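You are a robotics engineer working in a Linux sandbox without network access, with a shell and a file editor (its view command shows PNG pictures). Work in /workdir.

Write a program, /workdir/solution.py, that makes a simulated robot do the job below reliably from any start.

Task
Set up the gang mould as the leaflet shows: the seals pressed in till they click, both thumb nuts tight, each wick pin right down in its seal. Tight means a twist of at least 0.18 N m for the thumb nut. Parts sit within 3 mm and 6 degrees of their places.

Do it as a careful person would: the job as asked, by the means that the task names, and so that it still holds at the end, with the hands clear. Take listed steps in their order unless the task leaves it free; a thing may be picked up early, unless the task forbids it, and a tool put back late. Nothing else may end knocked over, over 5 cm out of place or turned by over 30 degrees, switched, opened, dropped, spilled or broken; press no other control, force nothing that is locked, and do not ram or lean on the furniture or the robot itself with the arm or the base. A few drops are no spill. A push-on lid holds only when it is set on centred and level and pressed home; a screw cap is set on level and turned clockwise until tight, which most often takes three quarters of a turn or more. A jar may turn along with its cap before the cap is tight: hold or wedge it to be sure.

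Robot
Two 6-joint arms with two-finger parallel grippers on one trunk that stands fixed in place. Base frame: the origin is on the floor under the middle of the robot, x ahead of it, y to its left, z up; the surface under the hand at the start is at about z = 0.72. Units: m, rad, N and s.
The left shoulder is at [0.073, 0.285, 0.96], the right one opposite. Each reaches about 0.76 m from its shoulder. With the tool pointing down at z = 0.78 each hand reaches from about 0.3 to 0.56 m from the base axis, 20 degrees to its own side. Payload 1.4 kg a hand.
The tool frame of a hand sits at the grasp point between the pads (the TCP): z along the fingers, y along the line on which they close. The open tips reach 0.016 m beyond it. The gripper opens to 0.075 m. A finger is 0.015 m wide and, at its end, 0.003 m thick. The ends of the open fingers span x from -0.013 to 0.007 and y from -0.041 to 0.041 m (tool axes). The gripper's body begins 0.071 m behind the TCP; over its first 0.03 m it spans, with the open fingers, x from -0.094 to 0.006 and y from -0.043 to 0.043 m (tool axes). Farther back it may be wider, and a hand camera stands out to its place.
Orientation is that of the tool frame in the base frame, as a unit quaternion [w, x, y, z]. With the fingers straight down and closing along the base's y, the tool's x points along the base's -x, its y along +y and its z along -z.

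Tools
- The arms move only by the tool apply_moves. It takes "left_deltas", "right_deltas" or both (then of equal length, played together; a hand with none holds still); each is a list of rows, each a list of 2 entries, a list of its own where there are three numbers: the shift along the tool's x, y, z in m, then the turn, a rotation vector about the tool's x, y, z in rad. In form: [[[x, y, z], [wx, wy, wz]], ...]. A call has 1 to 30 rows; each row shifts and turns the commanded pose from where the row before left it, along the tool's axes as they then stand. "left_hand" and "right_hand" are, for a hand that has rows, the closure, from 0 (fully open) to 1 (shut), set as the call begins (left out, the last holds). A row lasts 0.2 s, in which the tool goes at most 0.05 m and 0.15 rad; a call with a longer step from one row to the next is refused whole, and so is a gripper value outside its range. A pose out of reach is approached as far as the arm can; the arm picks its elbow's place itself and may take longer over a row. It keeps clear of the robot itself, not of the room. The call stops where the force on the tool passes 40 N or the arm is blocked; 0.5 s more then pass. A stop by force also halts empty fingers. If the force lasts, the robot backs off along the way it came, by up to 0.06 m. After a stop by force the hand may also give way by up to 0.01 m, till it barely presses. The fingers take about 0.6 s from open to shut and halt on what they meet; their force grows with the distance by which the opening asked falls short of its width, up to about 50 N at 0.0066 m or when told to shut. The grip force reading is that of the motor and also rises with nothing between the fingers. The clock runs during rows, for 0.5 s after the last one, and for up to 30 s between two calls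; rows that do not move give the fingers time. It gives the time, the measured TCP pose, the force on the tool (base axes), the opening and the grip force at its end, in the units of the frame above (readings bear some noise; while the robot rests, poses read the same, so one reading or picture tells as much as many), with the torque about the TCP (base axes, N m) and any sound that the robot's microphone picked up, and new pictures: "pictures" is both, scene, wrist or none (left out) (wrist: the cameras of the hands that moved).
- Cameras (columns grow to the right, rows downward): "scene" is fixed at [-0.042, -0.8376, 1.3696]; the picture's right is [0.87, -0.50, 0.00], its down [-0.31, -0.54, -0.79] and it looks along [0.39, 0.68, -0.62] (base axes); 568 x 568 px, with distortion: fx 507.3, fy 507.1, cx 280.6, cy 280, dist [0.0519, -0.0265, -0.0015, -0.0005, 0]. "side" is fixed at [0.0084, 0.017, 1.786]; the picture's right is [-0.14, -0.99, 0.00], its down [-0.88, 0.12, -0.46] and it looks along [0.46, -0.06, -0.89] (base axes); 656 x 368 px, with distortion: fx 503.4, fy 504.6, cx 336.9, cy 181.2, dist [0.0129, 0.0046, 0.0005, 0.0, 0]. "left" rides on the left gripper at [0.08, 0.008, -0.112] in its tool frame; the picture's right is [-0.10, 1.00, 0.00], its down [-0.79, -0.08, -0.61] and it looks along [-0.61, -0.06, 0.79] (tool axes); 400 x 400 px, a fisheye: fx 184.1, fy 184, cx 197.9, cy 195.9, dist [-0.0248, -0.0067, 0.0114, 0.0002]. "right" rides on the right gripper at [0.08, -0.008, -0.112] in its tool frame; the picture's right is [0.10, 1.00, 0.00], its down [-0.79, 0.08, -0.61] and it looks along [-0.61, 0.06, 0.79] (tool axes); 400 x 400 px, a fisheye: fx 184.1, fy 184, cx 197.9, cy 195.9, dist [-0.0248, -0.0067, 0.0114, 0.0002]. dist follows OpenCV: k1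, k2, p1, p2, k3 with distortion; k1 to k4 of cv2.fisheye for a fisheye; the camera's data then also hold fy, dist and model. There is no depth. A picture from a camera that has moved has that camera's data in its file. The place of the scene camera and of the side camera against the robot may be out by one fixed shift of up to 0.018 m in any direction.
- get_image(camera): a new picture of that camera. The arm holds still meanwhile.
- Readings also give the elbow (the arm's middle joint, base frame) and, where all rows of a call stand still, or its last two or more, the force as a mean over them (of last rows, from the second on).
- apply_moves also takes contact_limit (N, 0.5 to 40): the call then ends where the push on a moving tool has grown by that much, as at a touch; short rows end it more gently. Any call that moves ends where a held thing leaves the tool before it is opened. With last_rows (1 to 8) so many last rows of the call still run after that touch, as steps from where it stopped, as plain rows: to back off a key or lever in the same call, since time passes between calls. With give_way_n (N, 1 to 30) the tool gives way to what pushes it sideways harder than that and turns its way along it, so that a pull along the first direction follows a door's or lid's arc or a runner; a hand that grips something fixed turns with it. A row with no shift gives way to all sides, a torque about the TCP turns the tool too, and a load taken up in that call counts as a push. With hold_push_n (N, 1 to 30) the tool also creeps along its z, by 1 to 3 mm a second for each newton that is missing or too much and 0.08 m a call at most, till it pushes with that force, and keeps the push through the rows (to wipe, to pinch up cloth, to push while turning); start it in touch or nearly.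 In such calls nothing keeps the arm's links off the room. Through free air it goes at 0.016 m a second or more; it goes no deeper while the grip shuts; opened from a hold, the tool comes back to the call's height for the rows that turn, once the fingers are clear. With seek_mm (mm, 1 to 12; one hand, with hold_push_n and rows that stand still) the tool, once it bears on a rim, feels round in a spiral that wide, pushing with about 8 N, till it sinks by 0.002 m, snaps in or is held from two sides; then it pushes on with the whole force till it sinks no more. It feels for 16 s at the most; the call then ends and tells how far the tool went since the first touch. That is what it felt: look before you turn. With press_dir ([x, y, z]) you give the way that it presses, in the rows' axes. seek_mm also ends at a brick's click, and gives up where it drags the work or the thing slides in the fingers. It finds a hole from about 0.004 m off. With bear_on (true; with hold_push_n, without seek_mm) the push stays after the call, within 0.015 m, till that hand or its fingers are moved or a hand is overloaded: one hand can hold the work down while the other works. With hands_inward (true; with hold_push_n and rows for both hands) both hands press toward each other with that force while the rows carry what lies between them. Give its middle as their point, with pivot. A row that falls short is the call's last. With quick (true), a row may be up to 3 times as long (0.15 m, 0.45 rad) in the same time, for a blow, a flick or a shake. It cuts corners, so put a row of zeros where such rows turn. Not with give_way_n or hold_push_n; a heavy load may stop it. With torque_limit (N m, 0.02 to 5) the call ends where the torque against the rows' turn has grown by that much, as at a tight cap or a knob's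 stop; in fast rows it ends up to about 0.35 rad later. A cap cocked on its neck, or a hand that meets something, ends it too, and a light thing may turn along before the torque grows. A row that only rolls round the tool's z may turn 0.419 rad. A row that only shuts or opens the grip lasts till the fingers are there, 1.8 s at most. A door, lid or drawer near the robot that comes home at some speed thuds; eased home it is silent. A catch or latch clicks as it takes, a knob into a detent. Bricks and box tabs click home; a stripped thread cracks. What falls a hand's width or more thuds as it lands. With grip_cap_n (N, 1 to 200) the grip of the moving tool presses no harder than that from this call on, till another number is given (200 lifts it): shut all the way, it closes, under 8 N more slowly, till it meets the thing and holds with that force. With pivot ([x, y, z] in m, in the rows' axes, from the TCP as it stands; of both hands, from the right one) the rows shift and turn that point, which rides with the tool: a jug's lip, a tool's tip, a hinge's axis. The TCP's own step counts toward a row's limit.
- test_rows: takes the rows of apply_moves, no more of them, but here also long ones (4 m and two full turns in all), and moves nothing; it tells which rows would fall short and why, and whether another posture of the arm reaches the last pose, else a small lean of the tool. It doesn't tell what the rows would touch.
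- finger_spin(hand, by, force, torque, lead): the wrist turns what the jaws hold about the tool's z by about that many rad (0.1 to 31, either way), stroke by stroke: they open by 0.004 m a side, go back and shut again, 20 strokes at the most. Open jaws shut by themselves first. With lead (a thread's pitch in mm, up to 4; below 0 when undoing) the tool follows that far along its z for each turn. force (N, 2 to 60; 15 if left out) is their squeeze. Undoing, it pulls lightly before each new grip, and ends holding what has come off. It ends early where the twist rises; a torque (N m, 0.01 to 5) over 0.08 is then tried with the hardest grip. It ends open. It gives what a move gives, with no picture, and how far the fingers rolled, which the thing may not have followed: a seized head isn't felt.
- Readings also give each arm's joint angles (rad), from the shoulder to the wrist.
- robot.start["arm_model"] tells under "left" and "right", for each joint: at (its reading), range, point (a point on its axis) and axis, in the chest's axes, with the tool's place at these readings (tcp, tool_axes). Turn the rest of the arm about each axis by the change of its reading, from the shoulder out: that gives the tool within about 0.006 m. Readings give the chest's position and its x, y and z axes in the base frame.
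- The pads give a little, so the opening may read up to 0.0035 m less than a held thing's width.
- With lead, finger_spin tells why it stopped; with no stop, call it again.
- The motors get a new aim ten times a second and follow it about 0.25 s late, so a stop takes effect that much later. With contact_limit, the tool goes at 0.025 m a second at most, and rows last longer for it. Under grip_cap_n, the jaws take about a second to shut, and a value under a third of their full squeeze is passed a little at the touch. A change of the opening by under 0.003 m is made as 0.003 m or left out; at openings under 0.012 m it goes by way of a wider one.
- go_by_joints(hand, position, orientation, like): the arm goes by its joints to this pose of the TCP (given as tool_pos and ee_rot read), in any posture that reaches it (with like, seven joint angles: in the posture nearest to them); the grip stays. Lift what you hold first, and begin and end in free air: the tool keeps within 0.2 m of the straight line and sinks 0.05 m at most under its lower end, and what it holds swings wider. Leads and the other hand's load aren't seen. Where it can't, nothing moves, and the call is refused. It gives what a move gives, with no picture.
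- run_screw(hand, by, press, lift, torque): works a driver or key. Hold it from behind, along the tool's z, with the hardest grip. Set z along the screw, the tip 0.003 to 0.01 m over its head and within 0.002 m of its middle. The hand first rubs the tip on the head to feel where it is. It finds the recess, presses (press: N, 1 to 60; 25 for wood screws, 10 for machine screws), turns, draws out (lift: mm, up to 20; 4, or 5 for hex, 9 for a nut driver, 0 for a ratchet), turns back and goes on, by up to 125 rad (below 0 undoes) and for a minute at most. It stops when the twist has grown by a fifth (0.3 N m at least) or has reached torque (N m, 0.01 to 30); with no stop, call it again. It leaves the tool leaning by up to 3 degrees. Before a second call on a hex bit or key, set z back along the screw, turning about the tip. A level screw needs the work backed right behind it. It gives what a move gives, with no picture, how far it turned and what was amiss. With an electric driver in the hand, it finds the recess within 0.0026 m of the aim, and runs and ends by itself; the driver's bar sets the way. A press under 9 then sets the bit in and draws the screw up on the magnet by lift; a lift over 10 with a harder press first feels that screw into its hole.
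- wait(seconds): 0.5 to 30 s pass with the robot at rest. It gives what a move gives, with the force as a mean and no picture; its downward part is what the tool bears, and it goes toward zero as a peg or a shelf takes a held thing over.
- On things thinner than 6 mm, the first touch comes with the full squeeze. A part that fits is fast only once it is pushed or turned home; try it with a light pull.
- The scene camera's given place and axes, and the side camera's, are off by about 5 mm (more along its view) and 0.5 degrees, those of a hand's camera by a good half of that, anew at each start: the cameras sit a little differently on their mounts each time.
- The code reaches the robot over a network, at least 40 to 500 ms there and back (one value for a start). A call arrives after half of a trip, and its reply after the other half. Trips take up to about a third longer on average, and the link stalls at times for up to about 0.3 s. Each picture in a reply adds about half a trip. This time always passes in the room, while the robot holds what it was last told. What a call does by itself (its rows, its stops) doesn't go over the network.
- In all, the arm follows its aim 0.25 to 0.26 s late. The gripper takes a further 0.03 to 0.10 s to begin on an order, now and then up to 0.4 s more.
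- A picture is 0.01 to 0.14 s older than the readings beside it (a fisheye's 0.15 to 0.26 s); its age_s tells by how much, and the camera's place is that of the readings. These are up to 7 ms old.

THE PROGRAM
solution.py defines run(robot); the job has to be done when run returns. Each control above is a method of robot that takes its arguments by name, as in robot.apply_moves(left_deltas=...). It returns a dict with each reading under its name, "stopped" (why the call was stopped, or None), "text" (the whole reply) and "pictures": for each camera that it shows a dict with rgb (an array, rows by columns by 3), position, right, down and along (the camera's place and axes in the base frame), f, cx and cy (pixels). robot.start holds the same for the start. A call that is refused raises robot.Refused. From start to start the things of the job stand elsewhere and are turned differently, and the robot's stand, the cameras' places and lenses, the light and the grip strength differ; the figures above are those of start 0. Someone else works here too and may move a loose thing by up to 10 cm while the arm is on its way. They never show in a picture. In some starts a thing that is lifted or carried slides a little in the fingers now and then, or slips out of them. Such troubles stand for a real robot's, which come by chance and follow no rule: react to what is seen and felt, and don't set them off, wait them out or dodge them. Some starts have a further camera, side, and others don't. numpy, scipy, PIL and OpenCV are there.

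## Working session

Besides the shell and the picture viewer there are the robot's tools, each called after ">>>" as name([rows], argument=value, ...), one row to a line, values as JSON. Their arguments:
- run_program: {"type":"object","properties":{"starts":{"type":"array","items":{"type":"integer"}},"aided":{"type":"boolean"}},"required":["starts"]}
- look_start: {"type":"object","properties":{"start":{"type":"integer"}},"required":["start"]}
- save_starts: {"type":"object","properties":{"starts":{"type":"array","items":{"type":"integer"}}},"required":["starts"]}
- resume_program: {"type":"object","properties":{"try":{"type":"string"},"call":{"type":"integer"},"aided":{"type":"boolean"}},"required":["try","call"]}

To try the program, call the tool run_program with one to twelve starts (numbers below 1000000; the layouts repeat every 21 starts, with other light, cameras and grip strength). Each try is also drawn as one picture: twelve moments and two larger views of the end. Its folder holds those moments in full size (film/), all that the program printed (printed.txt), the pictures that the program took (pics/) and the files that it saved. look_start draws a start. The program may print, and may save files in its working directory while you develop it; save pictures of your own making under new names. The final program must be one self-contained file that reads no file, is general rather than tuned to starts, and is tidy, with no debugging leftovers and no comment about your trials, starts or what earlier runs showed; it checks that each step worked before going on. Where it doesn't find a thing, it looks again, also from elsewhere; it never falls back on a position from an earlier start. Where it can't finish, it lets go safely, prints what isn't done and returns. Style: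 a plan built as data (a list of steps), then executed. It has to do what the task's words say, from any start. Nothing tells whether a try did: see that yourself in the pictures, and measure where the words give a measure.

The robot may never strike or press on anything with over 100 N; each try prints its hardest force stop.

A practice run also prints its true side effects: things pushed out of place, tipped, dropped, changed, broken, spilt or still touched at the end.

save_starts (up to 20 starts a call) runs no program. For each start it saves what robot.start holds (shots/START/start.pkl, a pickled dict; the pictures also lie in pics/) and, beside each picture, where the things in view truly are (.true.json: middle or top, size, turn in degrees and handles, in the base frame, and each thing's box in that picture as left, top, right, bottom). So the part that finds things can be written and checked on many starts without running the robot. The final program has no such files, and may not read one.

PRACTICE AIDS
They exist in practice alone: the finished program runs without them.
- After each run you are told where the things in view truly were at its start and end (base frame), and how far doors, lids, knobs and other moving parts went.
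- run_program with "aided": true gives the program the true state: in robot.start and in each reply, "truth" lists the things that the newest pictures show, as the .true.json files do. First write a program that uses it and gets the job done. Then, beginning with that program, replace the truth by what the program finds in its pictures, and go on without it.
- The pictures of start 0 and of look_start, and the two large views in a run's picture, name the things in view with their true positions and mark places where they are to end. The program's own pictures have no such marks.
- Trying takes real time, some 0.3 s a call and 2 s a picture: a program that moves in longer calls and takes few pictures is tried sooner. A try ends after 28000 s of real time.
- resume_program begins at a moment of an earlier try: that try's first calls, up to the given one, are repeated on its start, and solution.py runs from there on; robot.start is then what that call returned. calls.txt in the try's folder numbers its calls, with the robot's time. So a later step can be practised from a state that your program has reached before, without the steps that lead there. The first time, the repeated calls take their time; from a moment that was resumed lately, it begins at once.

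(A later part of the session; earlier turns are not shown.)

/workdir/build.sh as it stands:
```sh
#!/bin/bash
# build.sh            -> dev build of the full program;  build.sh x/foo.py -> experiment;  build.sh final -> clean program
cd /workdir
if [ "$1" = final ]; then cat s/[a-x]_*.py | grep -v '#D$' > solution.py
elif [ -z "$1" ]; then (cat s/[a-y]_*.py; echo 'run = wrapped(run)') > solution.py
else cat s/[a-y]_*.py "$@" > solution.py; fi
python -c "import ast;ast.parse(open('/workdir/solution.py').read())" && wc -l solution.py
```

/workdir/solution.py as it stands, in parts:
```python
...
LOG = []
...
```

```bash
cd /workdir && cat s/i_steps.py
```

```text
# ---------------------------------------------------------------- the steps of the job

NUT_GAP = NUTS.width + 0.012
TIGHT = 0.25  # twist beyond the wrist's own friction
ASTRAY = shift(MM * np.array(list(product((-6, 0, 6), (-6, 0, 6), (0, 7, 14)))))
GAUGE_SPOTS = 2 * [[-0.12, -0.02, 0.05], [-0.15, -0.06, 0.06], [-0.11, -0.1, 0.045]]  # seen from the rack
PIN_NUDGES = shift(MM * np.array([[[0, 0, 0], [3, 0, 0], [-3, 0, 0]], [[0, 0, 0], [0, 3, 0], [0, -3, 0]],
                                  [[0, 0, 0], [5, 0, 0], [-5, 0, 0]]]))


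class Job(Handler):
    """Seats each kind of part in its own way, and checks that it sits."""

    def lower(self, arm, goal, heights):
        """Works the held part down its seat, stop by stop."""
        for height in heights:
            tool = shift(height * Z) @ goal @ inv(arm.hold)
            arm.slide(tool, 0.03)
            for push in (2.0, 3.0, 4.0):
                arm.wiggle(arm.joints_for(tool), place_of(arm.hold), push, 0.5 * push)
                if self.is_down(arm, goal, height + 0.003):
                    break
            else:
                raise Trouble(f"the {arm.part.kind.name} sticks on its way down")

    def sits(self, arm, part, proud=0.0):
        """Looks whether a part that was let go is in its seat, or at most `proud` above it."""
        kind, halfway = part.kind, shift(proud / 2 * Z)
        frame = part.seat @ shift(kind.spot[1] * Z)
        for look in range(3):
            if look:
                arm.setbacks.append(arm.tool())
                arm = self.face(part)
            view = self.look(arm)
            match = best_fit(view, [(kind.shape, part.seat @ halfway)], spread(0.002, 0.002 + proud / 3, 0.03, 1e-5),
                             frame @ halfway, self.others(part), ASTRAY)
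            pose, offset = match.pose @ shift(-kind.spot[1] * Z), place_of(match.pose - frame)
            note('  seen', kind.name, match.count, f2([match.support, spot_share(view, pose, *kind.spot)]), mm(six_of(inv(frame) @ match.pose)))  #D
            if match.support > (0.4 if spot_share(view, pose, *kind.spot) > 0.15 else 0.7):
                part.pose = pose
                offset, ray = offset - np.clip(offset[2], 0, proud) * Z, place_of(frame) - view.eye
                offset -= 0.6 * ray * (offset @ ray) / (ray @ ray)  # the distance from the camera is the least certain
                return norm(offset) < 0.0045 and (part.clicked or kind is not SEALS)
        self.dropped.add(kind.name)
        self.parts.remove(part)
        raise Trouble(f"the {kind.name} is not at its place")

    def face(self, part):
        """Brings a camera close to the seat of a part; returns its arm."""
        kind, seating = part.kind, self.seating(part.kind, part.seat, part)
        arm = min(self.arms, key=lambda arm: seating[arm].min())
        k, j = np.unravel_index(seating[arm].argmin(), seating[arm].shape)
        self.park(self.other(arm))
        arm.open_to(kind.width + 0.012)
        self.travel(arm, part.seat @ turn(2, kind.yaws[j]) @ inv(kind.holds[k]) @ shift(-BACK_OFF * Z))
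        return arm

    def put(self, kind, y, insert, proud=0.0):
        """Sees to it that a part of this kind sits in its seat, and returns it. `insert` takes it in, in the hand."""
        seat = self.seat(kind, y)
        part = self.brought_to(seat)
        if part and part.seated:
            return part
        for arm in self.arms:
            if arm.part and arm.part is not part:
                self.put_back(arm)
        if not part or part in [arm.part for arm in self.arms] or not self.sits(self.face(part), part, proud):
            arm, goal = self.fetch(kind, seat)
            part = arm.part
            part.seat = seat
            insert(arm, goal)
            self.let_go(arm)
            if not self.sits(arm, part, proud):
                raise Trouble(f"the {kind.name} does not sit right")
        part.pose, part.seated = seat, True
        return part

    def press_seal(self, y):
        def insert(arm, goal):
            for _ in self.entries(arm, shift(SEALS.entry * Z) @ goal, 0.0016):
                q = arm.q
                for force in (18, 22, 26, 30, 33):
                    arm.press(q, place_of(arm.hold), force)
                    self.is_down(arm, goal, 0)  #D
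                    if arm.part.clicked:
                        return

        self.put(SEALS, y, insert)

    def stand_tube(self, y):
        def insert(arm, goal):
            self.enter(arm, shift(TUBES.entry * Z) @ goal, 0.0045)
            self.lower(arm, goal, [0])

        self.put(TUBES, y, insert)

    def lay_plate(self):
        def insert(arm, goal):
            self.travel(arm, shift(0.55 * place_of(self.rest - goal) * [1, 1, 0] + 0.06 * Z) @ goal @ inv(arm.hold))
            self.measure_hold(arm)
            self.enter(arm, shift(PLATES.entry * Z) @ goal, 0.0045)
            self.lower(arm, goal, [0.02, 0.01, 0])

        for y in POCKETS:
            self.stand_tube(y)
        self.put(PLATES, 0, insert)

    def fasten_nut(self, y):
        def insert(arm, goal):
            self.enter(arm, shift(NUTS.entry * Z) @ goal, 0.0045)
            self.lower(arm, goal, [0.015, 0.007])

        nut = self.put(NUTS, y, insert, proud=0.008)
        nut.seated = False
        if not self.sits(self.tighten(nut), nut):
            raise Trouble("the nut is not down on the plate")
        nut.pose, nut.seated = nut.seat, True

    def widest_stroke(self, nut):
        """The arm that can best turn a nut, and its tool's poses over one clockwise stroke."""
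        holds, options = grips(0.0145), []
        for arm in self.arms:
            costs = self.rate(arm, holds, nut.pose @ turn(2, YAWS), 0.004, NUT_GAP, self.obstacles(nut))
            for span in range(3, 15):
                worst = np.lib.stride_tricks.sliding_window_view(costs, span + 1, axis=1).max(-1)
                k, first = np.unravel_index(worst.argmin(), worst.shape)
                yaws = np.linspace(YAWS[first + span], YAWS[first], 4 * int(span / 1.7) + 5)
                options.append((worst[k, first] + 8 / span, arm, nut.pose @ turn(2, yaws) @ inv(holds[k])))
        cost, arm, tools = min(options, key=lambda option: option[0])
        note('stroke', arm.side, f2(cost), len(tools), f2(np.arccos(-tools[0, 2, 2]) / DEG))  #D
        if cost == np.inf:
            raise Trouble("no hand can turn the nut")
        return arm, tools

    def twist(self, arm, q, wait, **options):
        """One stroke with the fingers shut, and the way back with them open; returns the readings at its end."""
        arm.closure = 1.0
        with suppress(Trouble):
            arm.play(np.vstack([q[:1]] * wait + [arm.pressing(q[1:], TIP, -Z)]), **options)
        reading, reached = arm.reading, norm(q - arm.aim).argmin()
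        note('   twist', options, len(q), reading[arm.side + "_moment"][2], reached, mm(arm.opening))  #D
        arm.open_to(NUT_GAP)
        arm.play([arm.aim] * (3 if reading["stopped"] else 1) + list(q[reached::-1]), quick=True)
        return reading

    def holds_out(self, arm, q, force):
        """Whether the nut stops a slow stroke with the twist that it needs."""
        arm.grip(force)
        arm.send([STILL] * 2)
        return "torque grew" in (self.twist(arm, q, 0, torque_limit=TIGHT)["stopped"] or "")

    def tighten(self, nut):
        """Runs a nut down its stud with quick strokes till it stops two firm ones; returns the arm that did it."""
        arm, tools = self.widest_stroke(nut)
        self.park(self.other(arm))
        arm.open_to(NUT_GAP)
        self.travel(arm, tools[0] @ shift(-BACK_OFF * Z))
        for _ in range(2):
            self.look(arm)
            arm.slide(tools[0])
        q, moments, force = arm.joints_for(tools), [], 30
        for number in range(1, 1400 // len(q)):
            reading = self.twist(arm, q[::4], 3, grip_cap_n=15, quick=True)
            if reading[arm.side + "_gripper_width"] < NUTS.width / 2 and not reading["stopped"]:
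                raise Trouble("the fingers miss the nut")
            moments.append(reading[arm.side + "_moment"][2])
            if reading["stopped"] or moments[-1] > np.median(moments) + 0.06 or number % 9 == 0:
                if self.holds_out(arm, q[:13], force) and self.holds_out(arm, q[:13], force):
                    arm.slide(arm.tool() @ shift(-BACK_OFF * Z))
                    return arm
                force += 3
        raise Trouble("the nut does not go tight")

    def set_cap(self, y):
        def insert(arm, goal):
            self.enter(arm, shift(CAPS.entry * Z) @ goal, 0.004)
            self.lower(arm, goal, [0])

        try:
            return self.put(CAPS, y, insert)
        except OutOfReach:
            behind = [cap for cap in self.loose(CAPS) if cap.kind is CAPS and place_of(inv(self.rack) @ cap.pose)[0] > 0]
            if not behind:
                raise
            self.drag_out(behind[0])
            return self.put(CAPS, y, insert)

    def gauge_pin(self, arm):
        """Holds the pin over bare table, in front of the rack if it can, to see where its point is."""
        yaw = yaw_of(arm.tool() @ arm.hold)
        for spot in [*carry(self.rack, GAUGE_SPOTS), *(carry(spot, 0.05 * Z) for spot in self.free_spots())]:
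            poses = standing(*spot, YAWS)
            costs = self.rate(arm, arm.hold[None], poses, 0, PINS.width, self.obstacles(arm.part))[0]
            if costs.min() < np.inf:
                self.travel(arm, poses[(costs + 0.3 * abs(YAWS - yaw)).argmin()] @ inv(arm.hold))
                if self.measure_hold(arm, with_point=True):
                    return
        raise Trouble("the pin's point is not seen")

    def thread(self, arm, mouth, cap=None):
        """Gets the held pin's point into a hole. The hub of a cap is measured anew from close by."""
        for nudges in PIN_NUDGES:
            self.gauge_pin(arm)
            view = self.hover(arm, mouth)
            if cap:
                self.locate(cap, view)
                mouth = standing(*carry(cap.pose, HUB_TOP * Z), yaw_of(mouth))
            for aim in mouth @ nudges:
                self.peck(arm, aim, 0.012)
                if not self.is_down(arm, aim, -0.008, 0.006):
                    arm.wiggle(arm.joints_for(shift(-0.006 * Z) @ aim @ inv(arm.hold)), TIP, 2.0, 0.9)
                    if not self.is_down(arm, aim, -0.008, 0.006):
                        continue
                return
            arm.come_down(shift(2 * HOVER * Z) @ mouth @ inv(arm.hold))
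        raise Trouble("the pin's point does not go into its hole")

    def push_pin(self, y):
        def insert(arm, goal):
            self.thread(arm, shift(PINS.entry * Z) @ goal, cap)
            arm.go_on_down(shift(0.003 * Z) @ goal @ inv(arm.hold), 0.05)
            self.is_down(arm, goal, 0)  #D
            q = arm.joints_for(goal @ inv(arm.hold))
            for force in (8, 12, 16):
                arm.press(q, TIP, force)
                if self.is_down(arm, goal, 0.001, 0.01) and force > 8:
                    return
            if not self.is_down(arm, goal, 0.004, 0.012):
                raise Trouble("the pin does not go down into its seal")

        cap = self.set_cap(y)
        self.put(PINS, y, insert)

    def drag_out(self, cap):
        """Gets a cap from behind the pins: hooks it with one of them, drags it round the rack and puts the pin back."""
        x, y, _ = carry(inv(self.rack), place_of(cap.pose))
        corners = np.array([[x, y, 0], [min(x, 0.055), min(y, -0.14), 0], [-0.045, min(y, -0.15), 0]])
        way = carry(self.rack, np.vstack([np.linspace(a, b, 5)[:-1] for a, b in zip(corners, corners[1:])] + [corners[2]]))
        poses = standing(way[:, :1], way[:, 1:2], TABLE + 0.007, YAWS).reshape(-1, 4, 4)
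        arm, options = self.arms[1], []
        for pin in self.loose(PINS):
            taking = self.taking(arm, PINS, pin.pose, self.obstacles(pin))
            dragging = self.rate(arm, PINS.holds, poses, 0.027, PINS.width, self.obstacles(pin))
            dragging = dragging.reshape(-1, len(way), len(YAWS)).max(1)
            total = taking.min(1) + dragging.min(1)
            k = total.argmin()
            options.append((total[k], pin, PINS.holds[k], YAWS[taking[k].argmin()], YAWS[dragging[k].argmin()]))
        cost, pin, hold, taking_yaw, dragging_yaw = min(options, key=lambda option: option[0])
        note('drag', f2([cost, np.arccos(-hold[2, 2]) / DEG, taking_yaw / DEG, dragging_yaw / DEG]), mm(place_of(pin.pose)), mm(corners))  #D
        if cost == np.inf:
            raise Trouble("a cap is out of reach")
        self.pick(arm, pin, hold, taking_yaw)
        self.thread(arm, standing(*carry(cap.pose, HUB_TOP * Z), dragging_yaw), cap)
        for corner in carry(self.rack, corners[1:]):
            arm.slide(standing(*corner[:2], TABLE + 0.007, dragging_yaw) @ inv(arm.hold), 0.05)
        cap.pose = standing(*place_of(arm.tool() @ arm.hold)[:2])
        arm.slide(shift(0.03 * Z) @ arm.tool())
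        self.put_back(arm)

    def put_back(self, arm):
        """Returns the held part to where it was taken from, or else puts it down in a free place."""
        part = arm.part
        part.seat = None
        if tilt_of(part.home) > 0.3:
            part.kind = FALLEN.get(part.kind, part.kind)
        try:
            if part.kind is PINS:
                self.thread(arm, shift(0.037 * Z) @ part.home)
                arm.go_on_down(part.home @ inv(arm.hold), 0.04)
                self.is_down(arm, part.home, 0)  #D
                self.let_go(arm)
                part.pose = standing(*place_of(part.home))
            else:
                self.set_down(arm, part.home)
                part.doubtful |= part.kind in TWO_FACED
        except Trouble:
            if not arm.holding:
                raise
            self.set_aside(arm)

    def note_fall(self, part, pose):
        """A part has left the hand at that pose: it is lost, and the loose ones below it have to be checked again."""
        part.pose = pose
        self.dropped.add(part.kind.name)
        loosest = TUBES if self.loose(PLATES) or part.kind.shape is PLATE else CAPS
        for other in self.parts:
            if other.kind is loosest and part.kind.shape.distance(carry(inv(pose), place_of(other.pose))) < 0.17:
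                other.seated = False
        self.lose(part)

    def recover(self, afresh):
        """After a trouble: lifts what is still held clear, or puts it back to begin afresh, and frees empty hands."""
        for arm in self.arms:
            part = arm.part
            arm.glide([arm.q])
            if abs(arm.aim - posture(arm, *PARK)).max() > 0.1:
                arm.setbacks.append(arm.tool())
            if arm.holding and not part.clicked:
                with suppress(Trouble):
                    self.lift(arm)
                if afresh or part.seat is None:
                    self.put_back(arm)
            elif abs(arm.aim - posture(arm, *PARK)).max() > 0.1:
                if part:
                    self.note_fall(part, arm.tool() @ arm.hold)
                arm.part, arm.weight = None, 0.0
                arm.open_to(arm.opening + 0.01)
                arm.send([STILL] * 2)
                with suppress(Trouble):
                    arm.slide(arm.tool() @ shift(-BACK_OFF * Z))
        if self.rack is not None and any(map(self.missing, KINDS)):
            self.look_again()
```

```bash
cd /workdir && ls runs/029_start147 && head -c 1500 runs/029_start147/calls.txt; echo; grep -n -i "torque" runs/029_start147/calls.txt | cut -c1-260 | head; python -m pyflakes --version; python -m flake8 --version; python -m pycodestyle --version; sleep 240; cat tmp/dryA.txt tmp/dryB.txt | cut -c1-420
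```

```text
calls.txt
ck
film
film.png
log.pkl
notes.txt
pics
printed.txt
solution.py
views.pk
1 1.6 s go_by_joints
2 3.1 s go_by_joints
3 5.0 s apply_moves
4 6.0 s apply_moves
5 8.2 s apply_moves
6 9.2 s apply_moves
7 12.1 s apply_moves
8 13.2 s apply_moves
9 15.7 s apply_moves
10 16.8 s apply_moves
11 19.4 s apply_moves
12 20.4 s apply_moves
13 22.8 s apply_moves
14 23.8 s apply_moves
15 26.1 s apply_moves
16 27.1 s apply_moves
17 29.7 s apply_moves
18 30.8 s apply_moves
19 33.6 s apply_moves
20 35.4 s apply_moves
21 36.4 s apply_moves
22 38.6 s apply_moves
23 39.7 s apply_moves
24 42.8 s apply_moves
25 43.8 s apply_moves
26 46.4 s apply_moves
27 47.4 s apply_moves
28 50.0 s apply_moves
29 51.0 s apply_moves
30 53.4 s apply_moves
31 54.4 s apply_moves
32 56.8 s apply_moves
33 57.8 s apply_moves
34 60.4 s apply_moves
35 61.5 s apply_moves
36 64.2 s apply_moves
37 77.4 s apply_moves
38 78.5 s apply_moves
39 80.5 s apply_moves
40 81.5 s apply_moves
41 82.7 s apply_moves
42 85.0 s apply_moves
43 87.6 s apply_moves
44 88.6 s apply_moves
45 89.6 s apply_moves
46 94.1 s apply_moves
47 95.1 s apply_moves
48 96.6 s apply_moves
49 97.6 s apply_moves
50 98.5 s apply_moves
51 100.0 s apply_moves
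52 101.8 s apply_moves
53 106.5 s apply_moves
54 107.5 s apply_moves
55 109.7 s apply_moves
56 110.7 s apply_moves
57 112.2 s apply_moves
58 114.4 s apply_moves
59 116.6 s apply_moves
60 119.4 s apply_moves
61 121.4 s apply_moves
62 123.0 s apply_moves
63 124.0 s apply_moves
64 125.0 s apply_moves
65 126.0 s apply_moves
66 129.9 s apply_moves
67 132.0 s apply_moves
68 133.0 s apply_moves
0 833 28 sR0.3/5 sR0.5/20 sL0.6/20 sL0.5/0 tR0.1/5 tL1.1/30 tL0.7/25 tL0.9/30 pR0.3/5 nR0.1/5 nR1.1/30 cR0.6/20 cR0.4/10 cR0.3/10 cR1.2/10 pR1.2/30 pR0.9/25 pR0.7/25 pR0.7/25
1 850 31 ('out', 'cap', [inf, 1.41], [509.0, -67.0, 720.0], [355.0, -270.0, 720.0]) sL0.6/0 sL0.3/5 sL0.3/0 sL1.1/0 tL0.4/20 tL0.2/10 tL0.3/15 tL1.0/30 pL0.3/10 nR0.1/5 nR1.3/35 cR0.8/25 cR0.5/15 cR0.7/0 cR1.2/15 ('way', 1) pR1.5/35 pR1.0/30 pR0.7/25 pR0.5/20
2 850 28 sL1.4/35 sR0.7/25 sL0.5/20 sL0.4/0 tL1.2/35 tL0.9/30 tL0.7/20 tL0.9/30 pL2.0/30 nR0.4/15 nR0.9/0> nL0.4/15 cL0.6/20 cL1.1/30 cR0.9/25 cR0.7/20 pR2.5/50 pR2.0/45 pR1.6/40 pR1.3/35
3 837 28 sL1.1/30 sL0.4/15 sL0.4/0 sL0.4/5 tR0.2/10 tL0.5/20 tL0.3/15 tL1.4/35 pL0.7/20 nR0.2/10 nR1.7/40 cL0.6/20 cR0.8/25 cR0.6/20 cR0.5/10 pR2.0/45 pR1.5/35 pR1.1/30 pR0.8/25
4 881 32 sR1.6/35 sR1.0/30 sL0.7/25 sL0.8/0 tL1.6/40 tL1.2/35 tL0.9/25 tL0.7/25 pR1.8/25 nR0.3/15 nR1.7/40 cR1.3/30 cR0.9/25 cR0.7/20 ('drag', [2.23, 45.0, 0.0, 0.0], [610.0, -312.0, 724.0], [[98.0, 35.0, 0.0], [55.0, -140.0, 0.0], [-45.0, -150.0, 0.0]]) cR0.6/20 pR2.0/45 pR1.6/40 pR1.3/35 pR1.2/30
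5 827 30 sL0.5/0 sL0.3/5 sL0.2/0 sL0.8/5 tL0.4/20 tL0.2/10 tL0.3/15 tL0.7/25 pL0.3/10 nR0.1/5 nR1.3/35 cR0.8/25 cR0.8/15 cR1.0/15 cR3.4/10 pR1.5/35 pR1.0/30 pR0.7/25 pR0.5/20
6 874 33 sL1.1/30 sL0.4/15 sL0.3/10 sL0.2/5 tR0.2/10 tL0.5/20 tL0.3/15 tL0.2/5 pL0.7/20 nR0.2/10 nR1.7/40 cL0.3/10 cR0.8/25 cR0.6/20 ('drag', [3.47, 60.0, 0.0, 30.0], [560.0, -354.0, 724.0], [[174.0, 11.0, 0.0], [55.0, -140.0, 0.0], [-45.0, -150.0, 0.0]]) cR0.4/10 pR2.0/45 pR1.5/35 pR1.1/30 pR0.8/25
7 888 34 sR0.6/0 sR0.6/20 sL1.0/30 sL1.7/0 tR0.5/20 tR1.3/35 tL1.1/30 tL2.9/55 pR0.3/5 nR0.1/5 nR1.1/30 cR0.4/15 cR0.3/10 cR0.3/5 ('drag', [2.54, 45.0, -10.0, -10.0], [560.0, -412.0, 724.0], [[133.0, 10.0, 0.0], [55.0, -140.0, 0.0], [-45.0, -150.0, 0.0]]) cR0.6/20 pR0.9/25 pR0.7/25 pR0.7/25 pR0.8/25
11 847 29 sR1.0/15 sL0.7/20 sL0.4/15 sL0.4/0 tL1.2/35 tL0.8/25 tL0.6/20 tL1.0/30 pR0.5/15 nR0.2/5 nR1.3/35 cL0.8/0 cR0.6/20 cR0.5/10 cR0.5/5 pR1.5/35 pR1.1/30 pR0.8/25 pR0.7/25
12 846 28 sR0.6/0 sR0.7/20 sL0.6/20 sL0.5/0 tR1.4/35 tL1.1/30 tL0.7/25 tL0.7/25 pR0.3/5 nR0.1/5 nR1.0/30 cR0.6/20 cR0.5/10 cR0.5/5 cR2.3/45 ('way', 1) pR1.2/30 pR0.9/25 pR0.7/25 pR0.7/25
13 835 24 sL1.4/35 sL0.7/25 sL0.5/20 sL0.6/0 tL1.2/35 tL0.9/30 tL0.7/20 tL0.5/20 pL2.0/30 nR0.4/15 nL1.6/40 cL0.6/20 cR1.3/30 cR1.2/30 cR1.4/35 pR2.5/50 pR2.0/45 pR1.6/40 pR1.3/35
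14 885 32 sL1.3/35 sL0.7/25 sL0.5/20 sL0.4/0 tL1.2/35 tL0.9/30 tL0.7/25 tL2.1/45 pL2.0/30 nR0.4/15 nR0.9/5> nL0.4/15 cL0.6/20 cR1.3/30 cR0.9/25 ('drag', [2.17, 45.0, 0.0, 0.0], [610.0, -308.0, 724.0], [[96.0, -1.0, 0.0], [55.0, -140.0, 0.0], [-45.0, -150.0, 0.0]]) cR0.7/20 pR2.5/50 pR2.0/45 pR1.6/40 pR1.3/35
15 828 28 sR0.8/15 sL1.0/30 sL0.8/25 sL1.4/15 tL1.6/40 tL1.2/35 tL0.9/25 tL0.7/25 pR1.8/25 nR0.3/15 nR1.9/40 cL0.7/20 cR0.9/25 cR0.7/20 cR0.6/15 pR2.0/45 pR1.6/40 pR1.3/35 pR1.2/30
16 832 32 sL0.6/0 sL0.3/10 sL0.9/0 sL1.7/0 tL0.4/20 tL0.2/10 tL0.2/10 tL0.5/20 pL0.3/10 nR0.1/5 nR1.3/35 cL0.8/25 cR0.5/15 cR0.3/10 cR2.5/45 ('way', 1) pR1.5/35 pR1.0/30 pR0.7/25 pR0.5/20
17 883 32 sR1.6/35 sL1.0/30 sL0.7/25 sL0.7/0 tL1.6/40 tL1.2/35 tL0.9/25 tL1.2/35 pR1.8/25 nR0.3/15 nR1.9/40 cR1.3/30 cR0.9/25 cR0.8/20 ('drag', [2.47, 50.0, 0.0, 0.0], [610.0, -312.0, 724.0], [[108.0, 38.0, 0.0], [55.0, -140.0, 0.0], [-45.0, -150.0, 0.0]]) cR0.6/20 pR2.0/45 pR1.6/40 pR1.3/35 pR1.2/30
18 884 36 sR0.4/5 sR0.7/25 sL0.6/20 sL0.5/0 tL1.6/40 tL1.1/30 tL0.7/25 tL1.6/40 pR0.3/5 nR0.1/5 nR1.0/25 cR0.6/20 cR0.5/15 cR0.3/5 ('drag', [1.58, 40.0, -10.0, -10.0], [560.0, -408.0, 724.0], [[98.0, -41.0, 0.0], [55.0, -140.0, 0.0], [-45.0, -150.0, 0.0]]) cR0.4/15 pR1.2/30 pR0.9/25 pR0.7/25 pR0.7/25
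python3.13: No module named pyflakes
python3.13: No module named flake8
python3.13: No module named pycodestyle
```

```bash
cd /workdir && cat > tmp/lint.py <<'E'
import ast,sys,re,builtins,collections
src=open(sys.argv[1]).read(); t=ast.parse(src)
loads=collections.Counter()
for n in ast.walk(t):
    if isinstance(n,ast.Name) and isinstance(n.ctx,ast.Load): loads[n.id]+=1
    if isinstance(n,ast.Attribute) and isinstance(n.ctx,ast.Load): loads['.'+n.attr]+=1
defs=set()
for n in t.body:
    names=[]
    if isinstance(n,(ast.FunctionDef,ast.ClassDef)): names=[n.name]
    elif isinstance(n,ast.Assign): names=[x.id for tg in n.targets for x in ast.walk(tg) if isinstance(x,ast.Name)]
    elif isinstance(n,(ast.Import,ast.ImportFrom)): names=[(a.asname or a.name) for a in n.names]
    for x in names:
        if x in defs: print('redefined',x)
        defs.add(x)
        if not loads[x] and x!='run': print('unused global',x)
    if isinstance(n,ast.ClassDef):
        for m in n.body:
            if isinstance(m,ast.FunctionDef) and not loads['.'+m.name] and not m.name.startswith('__'): print('unused method',n.name,m.name)
            if isinstance(m,ast.AnnAssign) and not loads['.'+m.target.id]: print('unused field',n.name,m.target.id)
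for n in ast.walk(t):
    if isinstance(n,ast.Attribute) and isinstance(n.ctx,ast.Store) and not loads['.'+n.attr]: print('unused attr',n.attr,n.lineno)
def funcs(n):
    for c in ast.iter_child_nodes(n):
        if isinstance(c,ast.FunctionDef): yield c
        elif isinstance(c,ast.ClassDef): yield from funcs(c)
for f in funcs(t):
    st={x.id for x in ast.walk(f) if isinstance(x,ast.Name) and isinstance(x.ctx,ast.Store)}|{x.arg for x in ast.walk(f) if isinstance(x,ast.arg)}|{x.name for x in ast.walk(f) if isinstance(x,(ast.FunctionDef,ast.ExceptHandler)) and x is not f and x.name}
    ld={x.id for x in ast.walk(f) if isinstance(x,ast.Name) and isinstance(x.ctx,ast.Load)}
    for x in st-ld-{'_','self'}: print('unused local',f.name,x)
    for x in ld-st-defs-set(dir(builtins)): print('UNDEFINED',f.name,x)
    for x in st&defs: print('shadow',f.name,x)
    if not ast.get_docstring(f) and f.end_lineno-f.lineno>8: print('nodoc',f.name,f.end_lineno-f.lineno)
L=src.split('\n')
for i,l in enumerate(L,1):
    if len(l)>120: print('long',i,len(l),l.strip()[:70])
    if l!=l.rstrip(): print('trailing',i)
    if re.search(r'note\(|#D|LOG|mm\(|f2\(',l): print('dbg',i,l)
    if i>3 and not any(L[i-4:i-1]) and l: print('3 blank',i)
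E
./build.sh final; cp solution.py tmp/final_try.py; ./build.sh; python tmp/lint.py tmp/final_try.py; cat tmp/dryA.txt tmp/dryB.txt | grep -c FAIL; wc -l tmp/dry?.txt
```

```text
2172 solution.py
2257 solution.py
shadow finger_shape line
nodoc __init__ 9
nodoc __init__ 12
unused local redness b
unused local blueness g
unused local brassiness r
nodoc press_seal 9
nodoc lay_plate 9
nodoc fasten_nut 9
nodoc set_cap 12
nodoc push_pin 13
nodoc run 12
long 360 122 balls = [[x, s * (opening / 2 + thick / 2), z - 0.001, thick / 2] for 
long 587 122 (99, 11, -127, 22), (-8, 45, -46, 37), (-59, 29, -226, 38), (-77, 55, 
long 983 122 """The poses in which a fallen part may rest on the floor near `foot`,
long 995 121 match = fit([key], [(shape, pose)], spread(0.0007, 0.0007, 0.001, 0.00
long 996 123 mark = collar_shows(view, match.pose) if kind.name == "tube" else hole
long 1007 123 row = np.min([cv2.warpAffine(scores, np.array([[1, 0, -j], [0, 1, -i]]
long 1062 126 return norm(np.diff(place_of(forward(arm.side, path)), axis=0)).sum() 
long 1068 127 near_ends = [0.7 * max(gap, 0.0) - 0.002 * (gap < 0.002) + 0.25 * care
long 1078 125 yield stop if arm.room(stop) > 0.02 else inverse(arm.side, shift(back 
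long 1166 126 PLATES = Kind("plate", 1, PLATE, (blueness, 0.008, (0, 0.025), ()), gr
long 1275 126 return [Part(kind, match.pose) for match in sorted(matches, key=lambda
long 1280 122 rises = [rise for rise in (0, 0.018, 0.104) if rise < floors.max() + 0
long 1318 121 known = any(old.kind is kind and not old.doubtful and norm(place_of(ol
long 1430 122 SLIDES = [(down * MM, sideways * MM, tilt) for tilt, sideways, down in
long 1491 122 """The best move that stands a fallen part up, or lays it so that the 
long 1499 123 onward = {arm: np.min([costs[arm].min(1) + further for _, costs, furth
long 1500 123 goals += [(pose, costs, further + 1 + min((costs[arm].min(1) + onward[
long 1552 122 move = self.best_move([part], self.stopovers(part.kind, self.seating(p
long 1734 121 """Tries the held part on the mouth of its seat, ever farther from the
long 1759 125 gaps = [clearance(way, hand_balls(part.kind.width + margin)[:-17], sel
long 1804 127 costs = self.rate(arm, arm.hold[None], poses, kind.entry + HOVER, kind
long 1993 121 behind = [cap for cap in self.loose(CAPS) if cap.kind is CAPS and plac
long 2048 123 way = carry(self.rack, np.vstack([np.linspace(a, b, 5)[:-1] for a, b i
0
   8 tmp/dryA.txt
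   8 tmp/dryB.txt
  16 total
```

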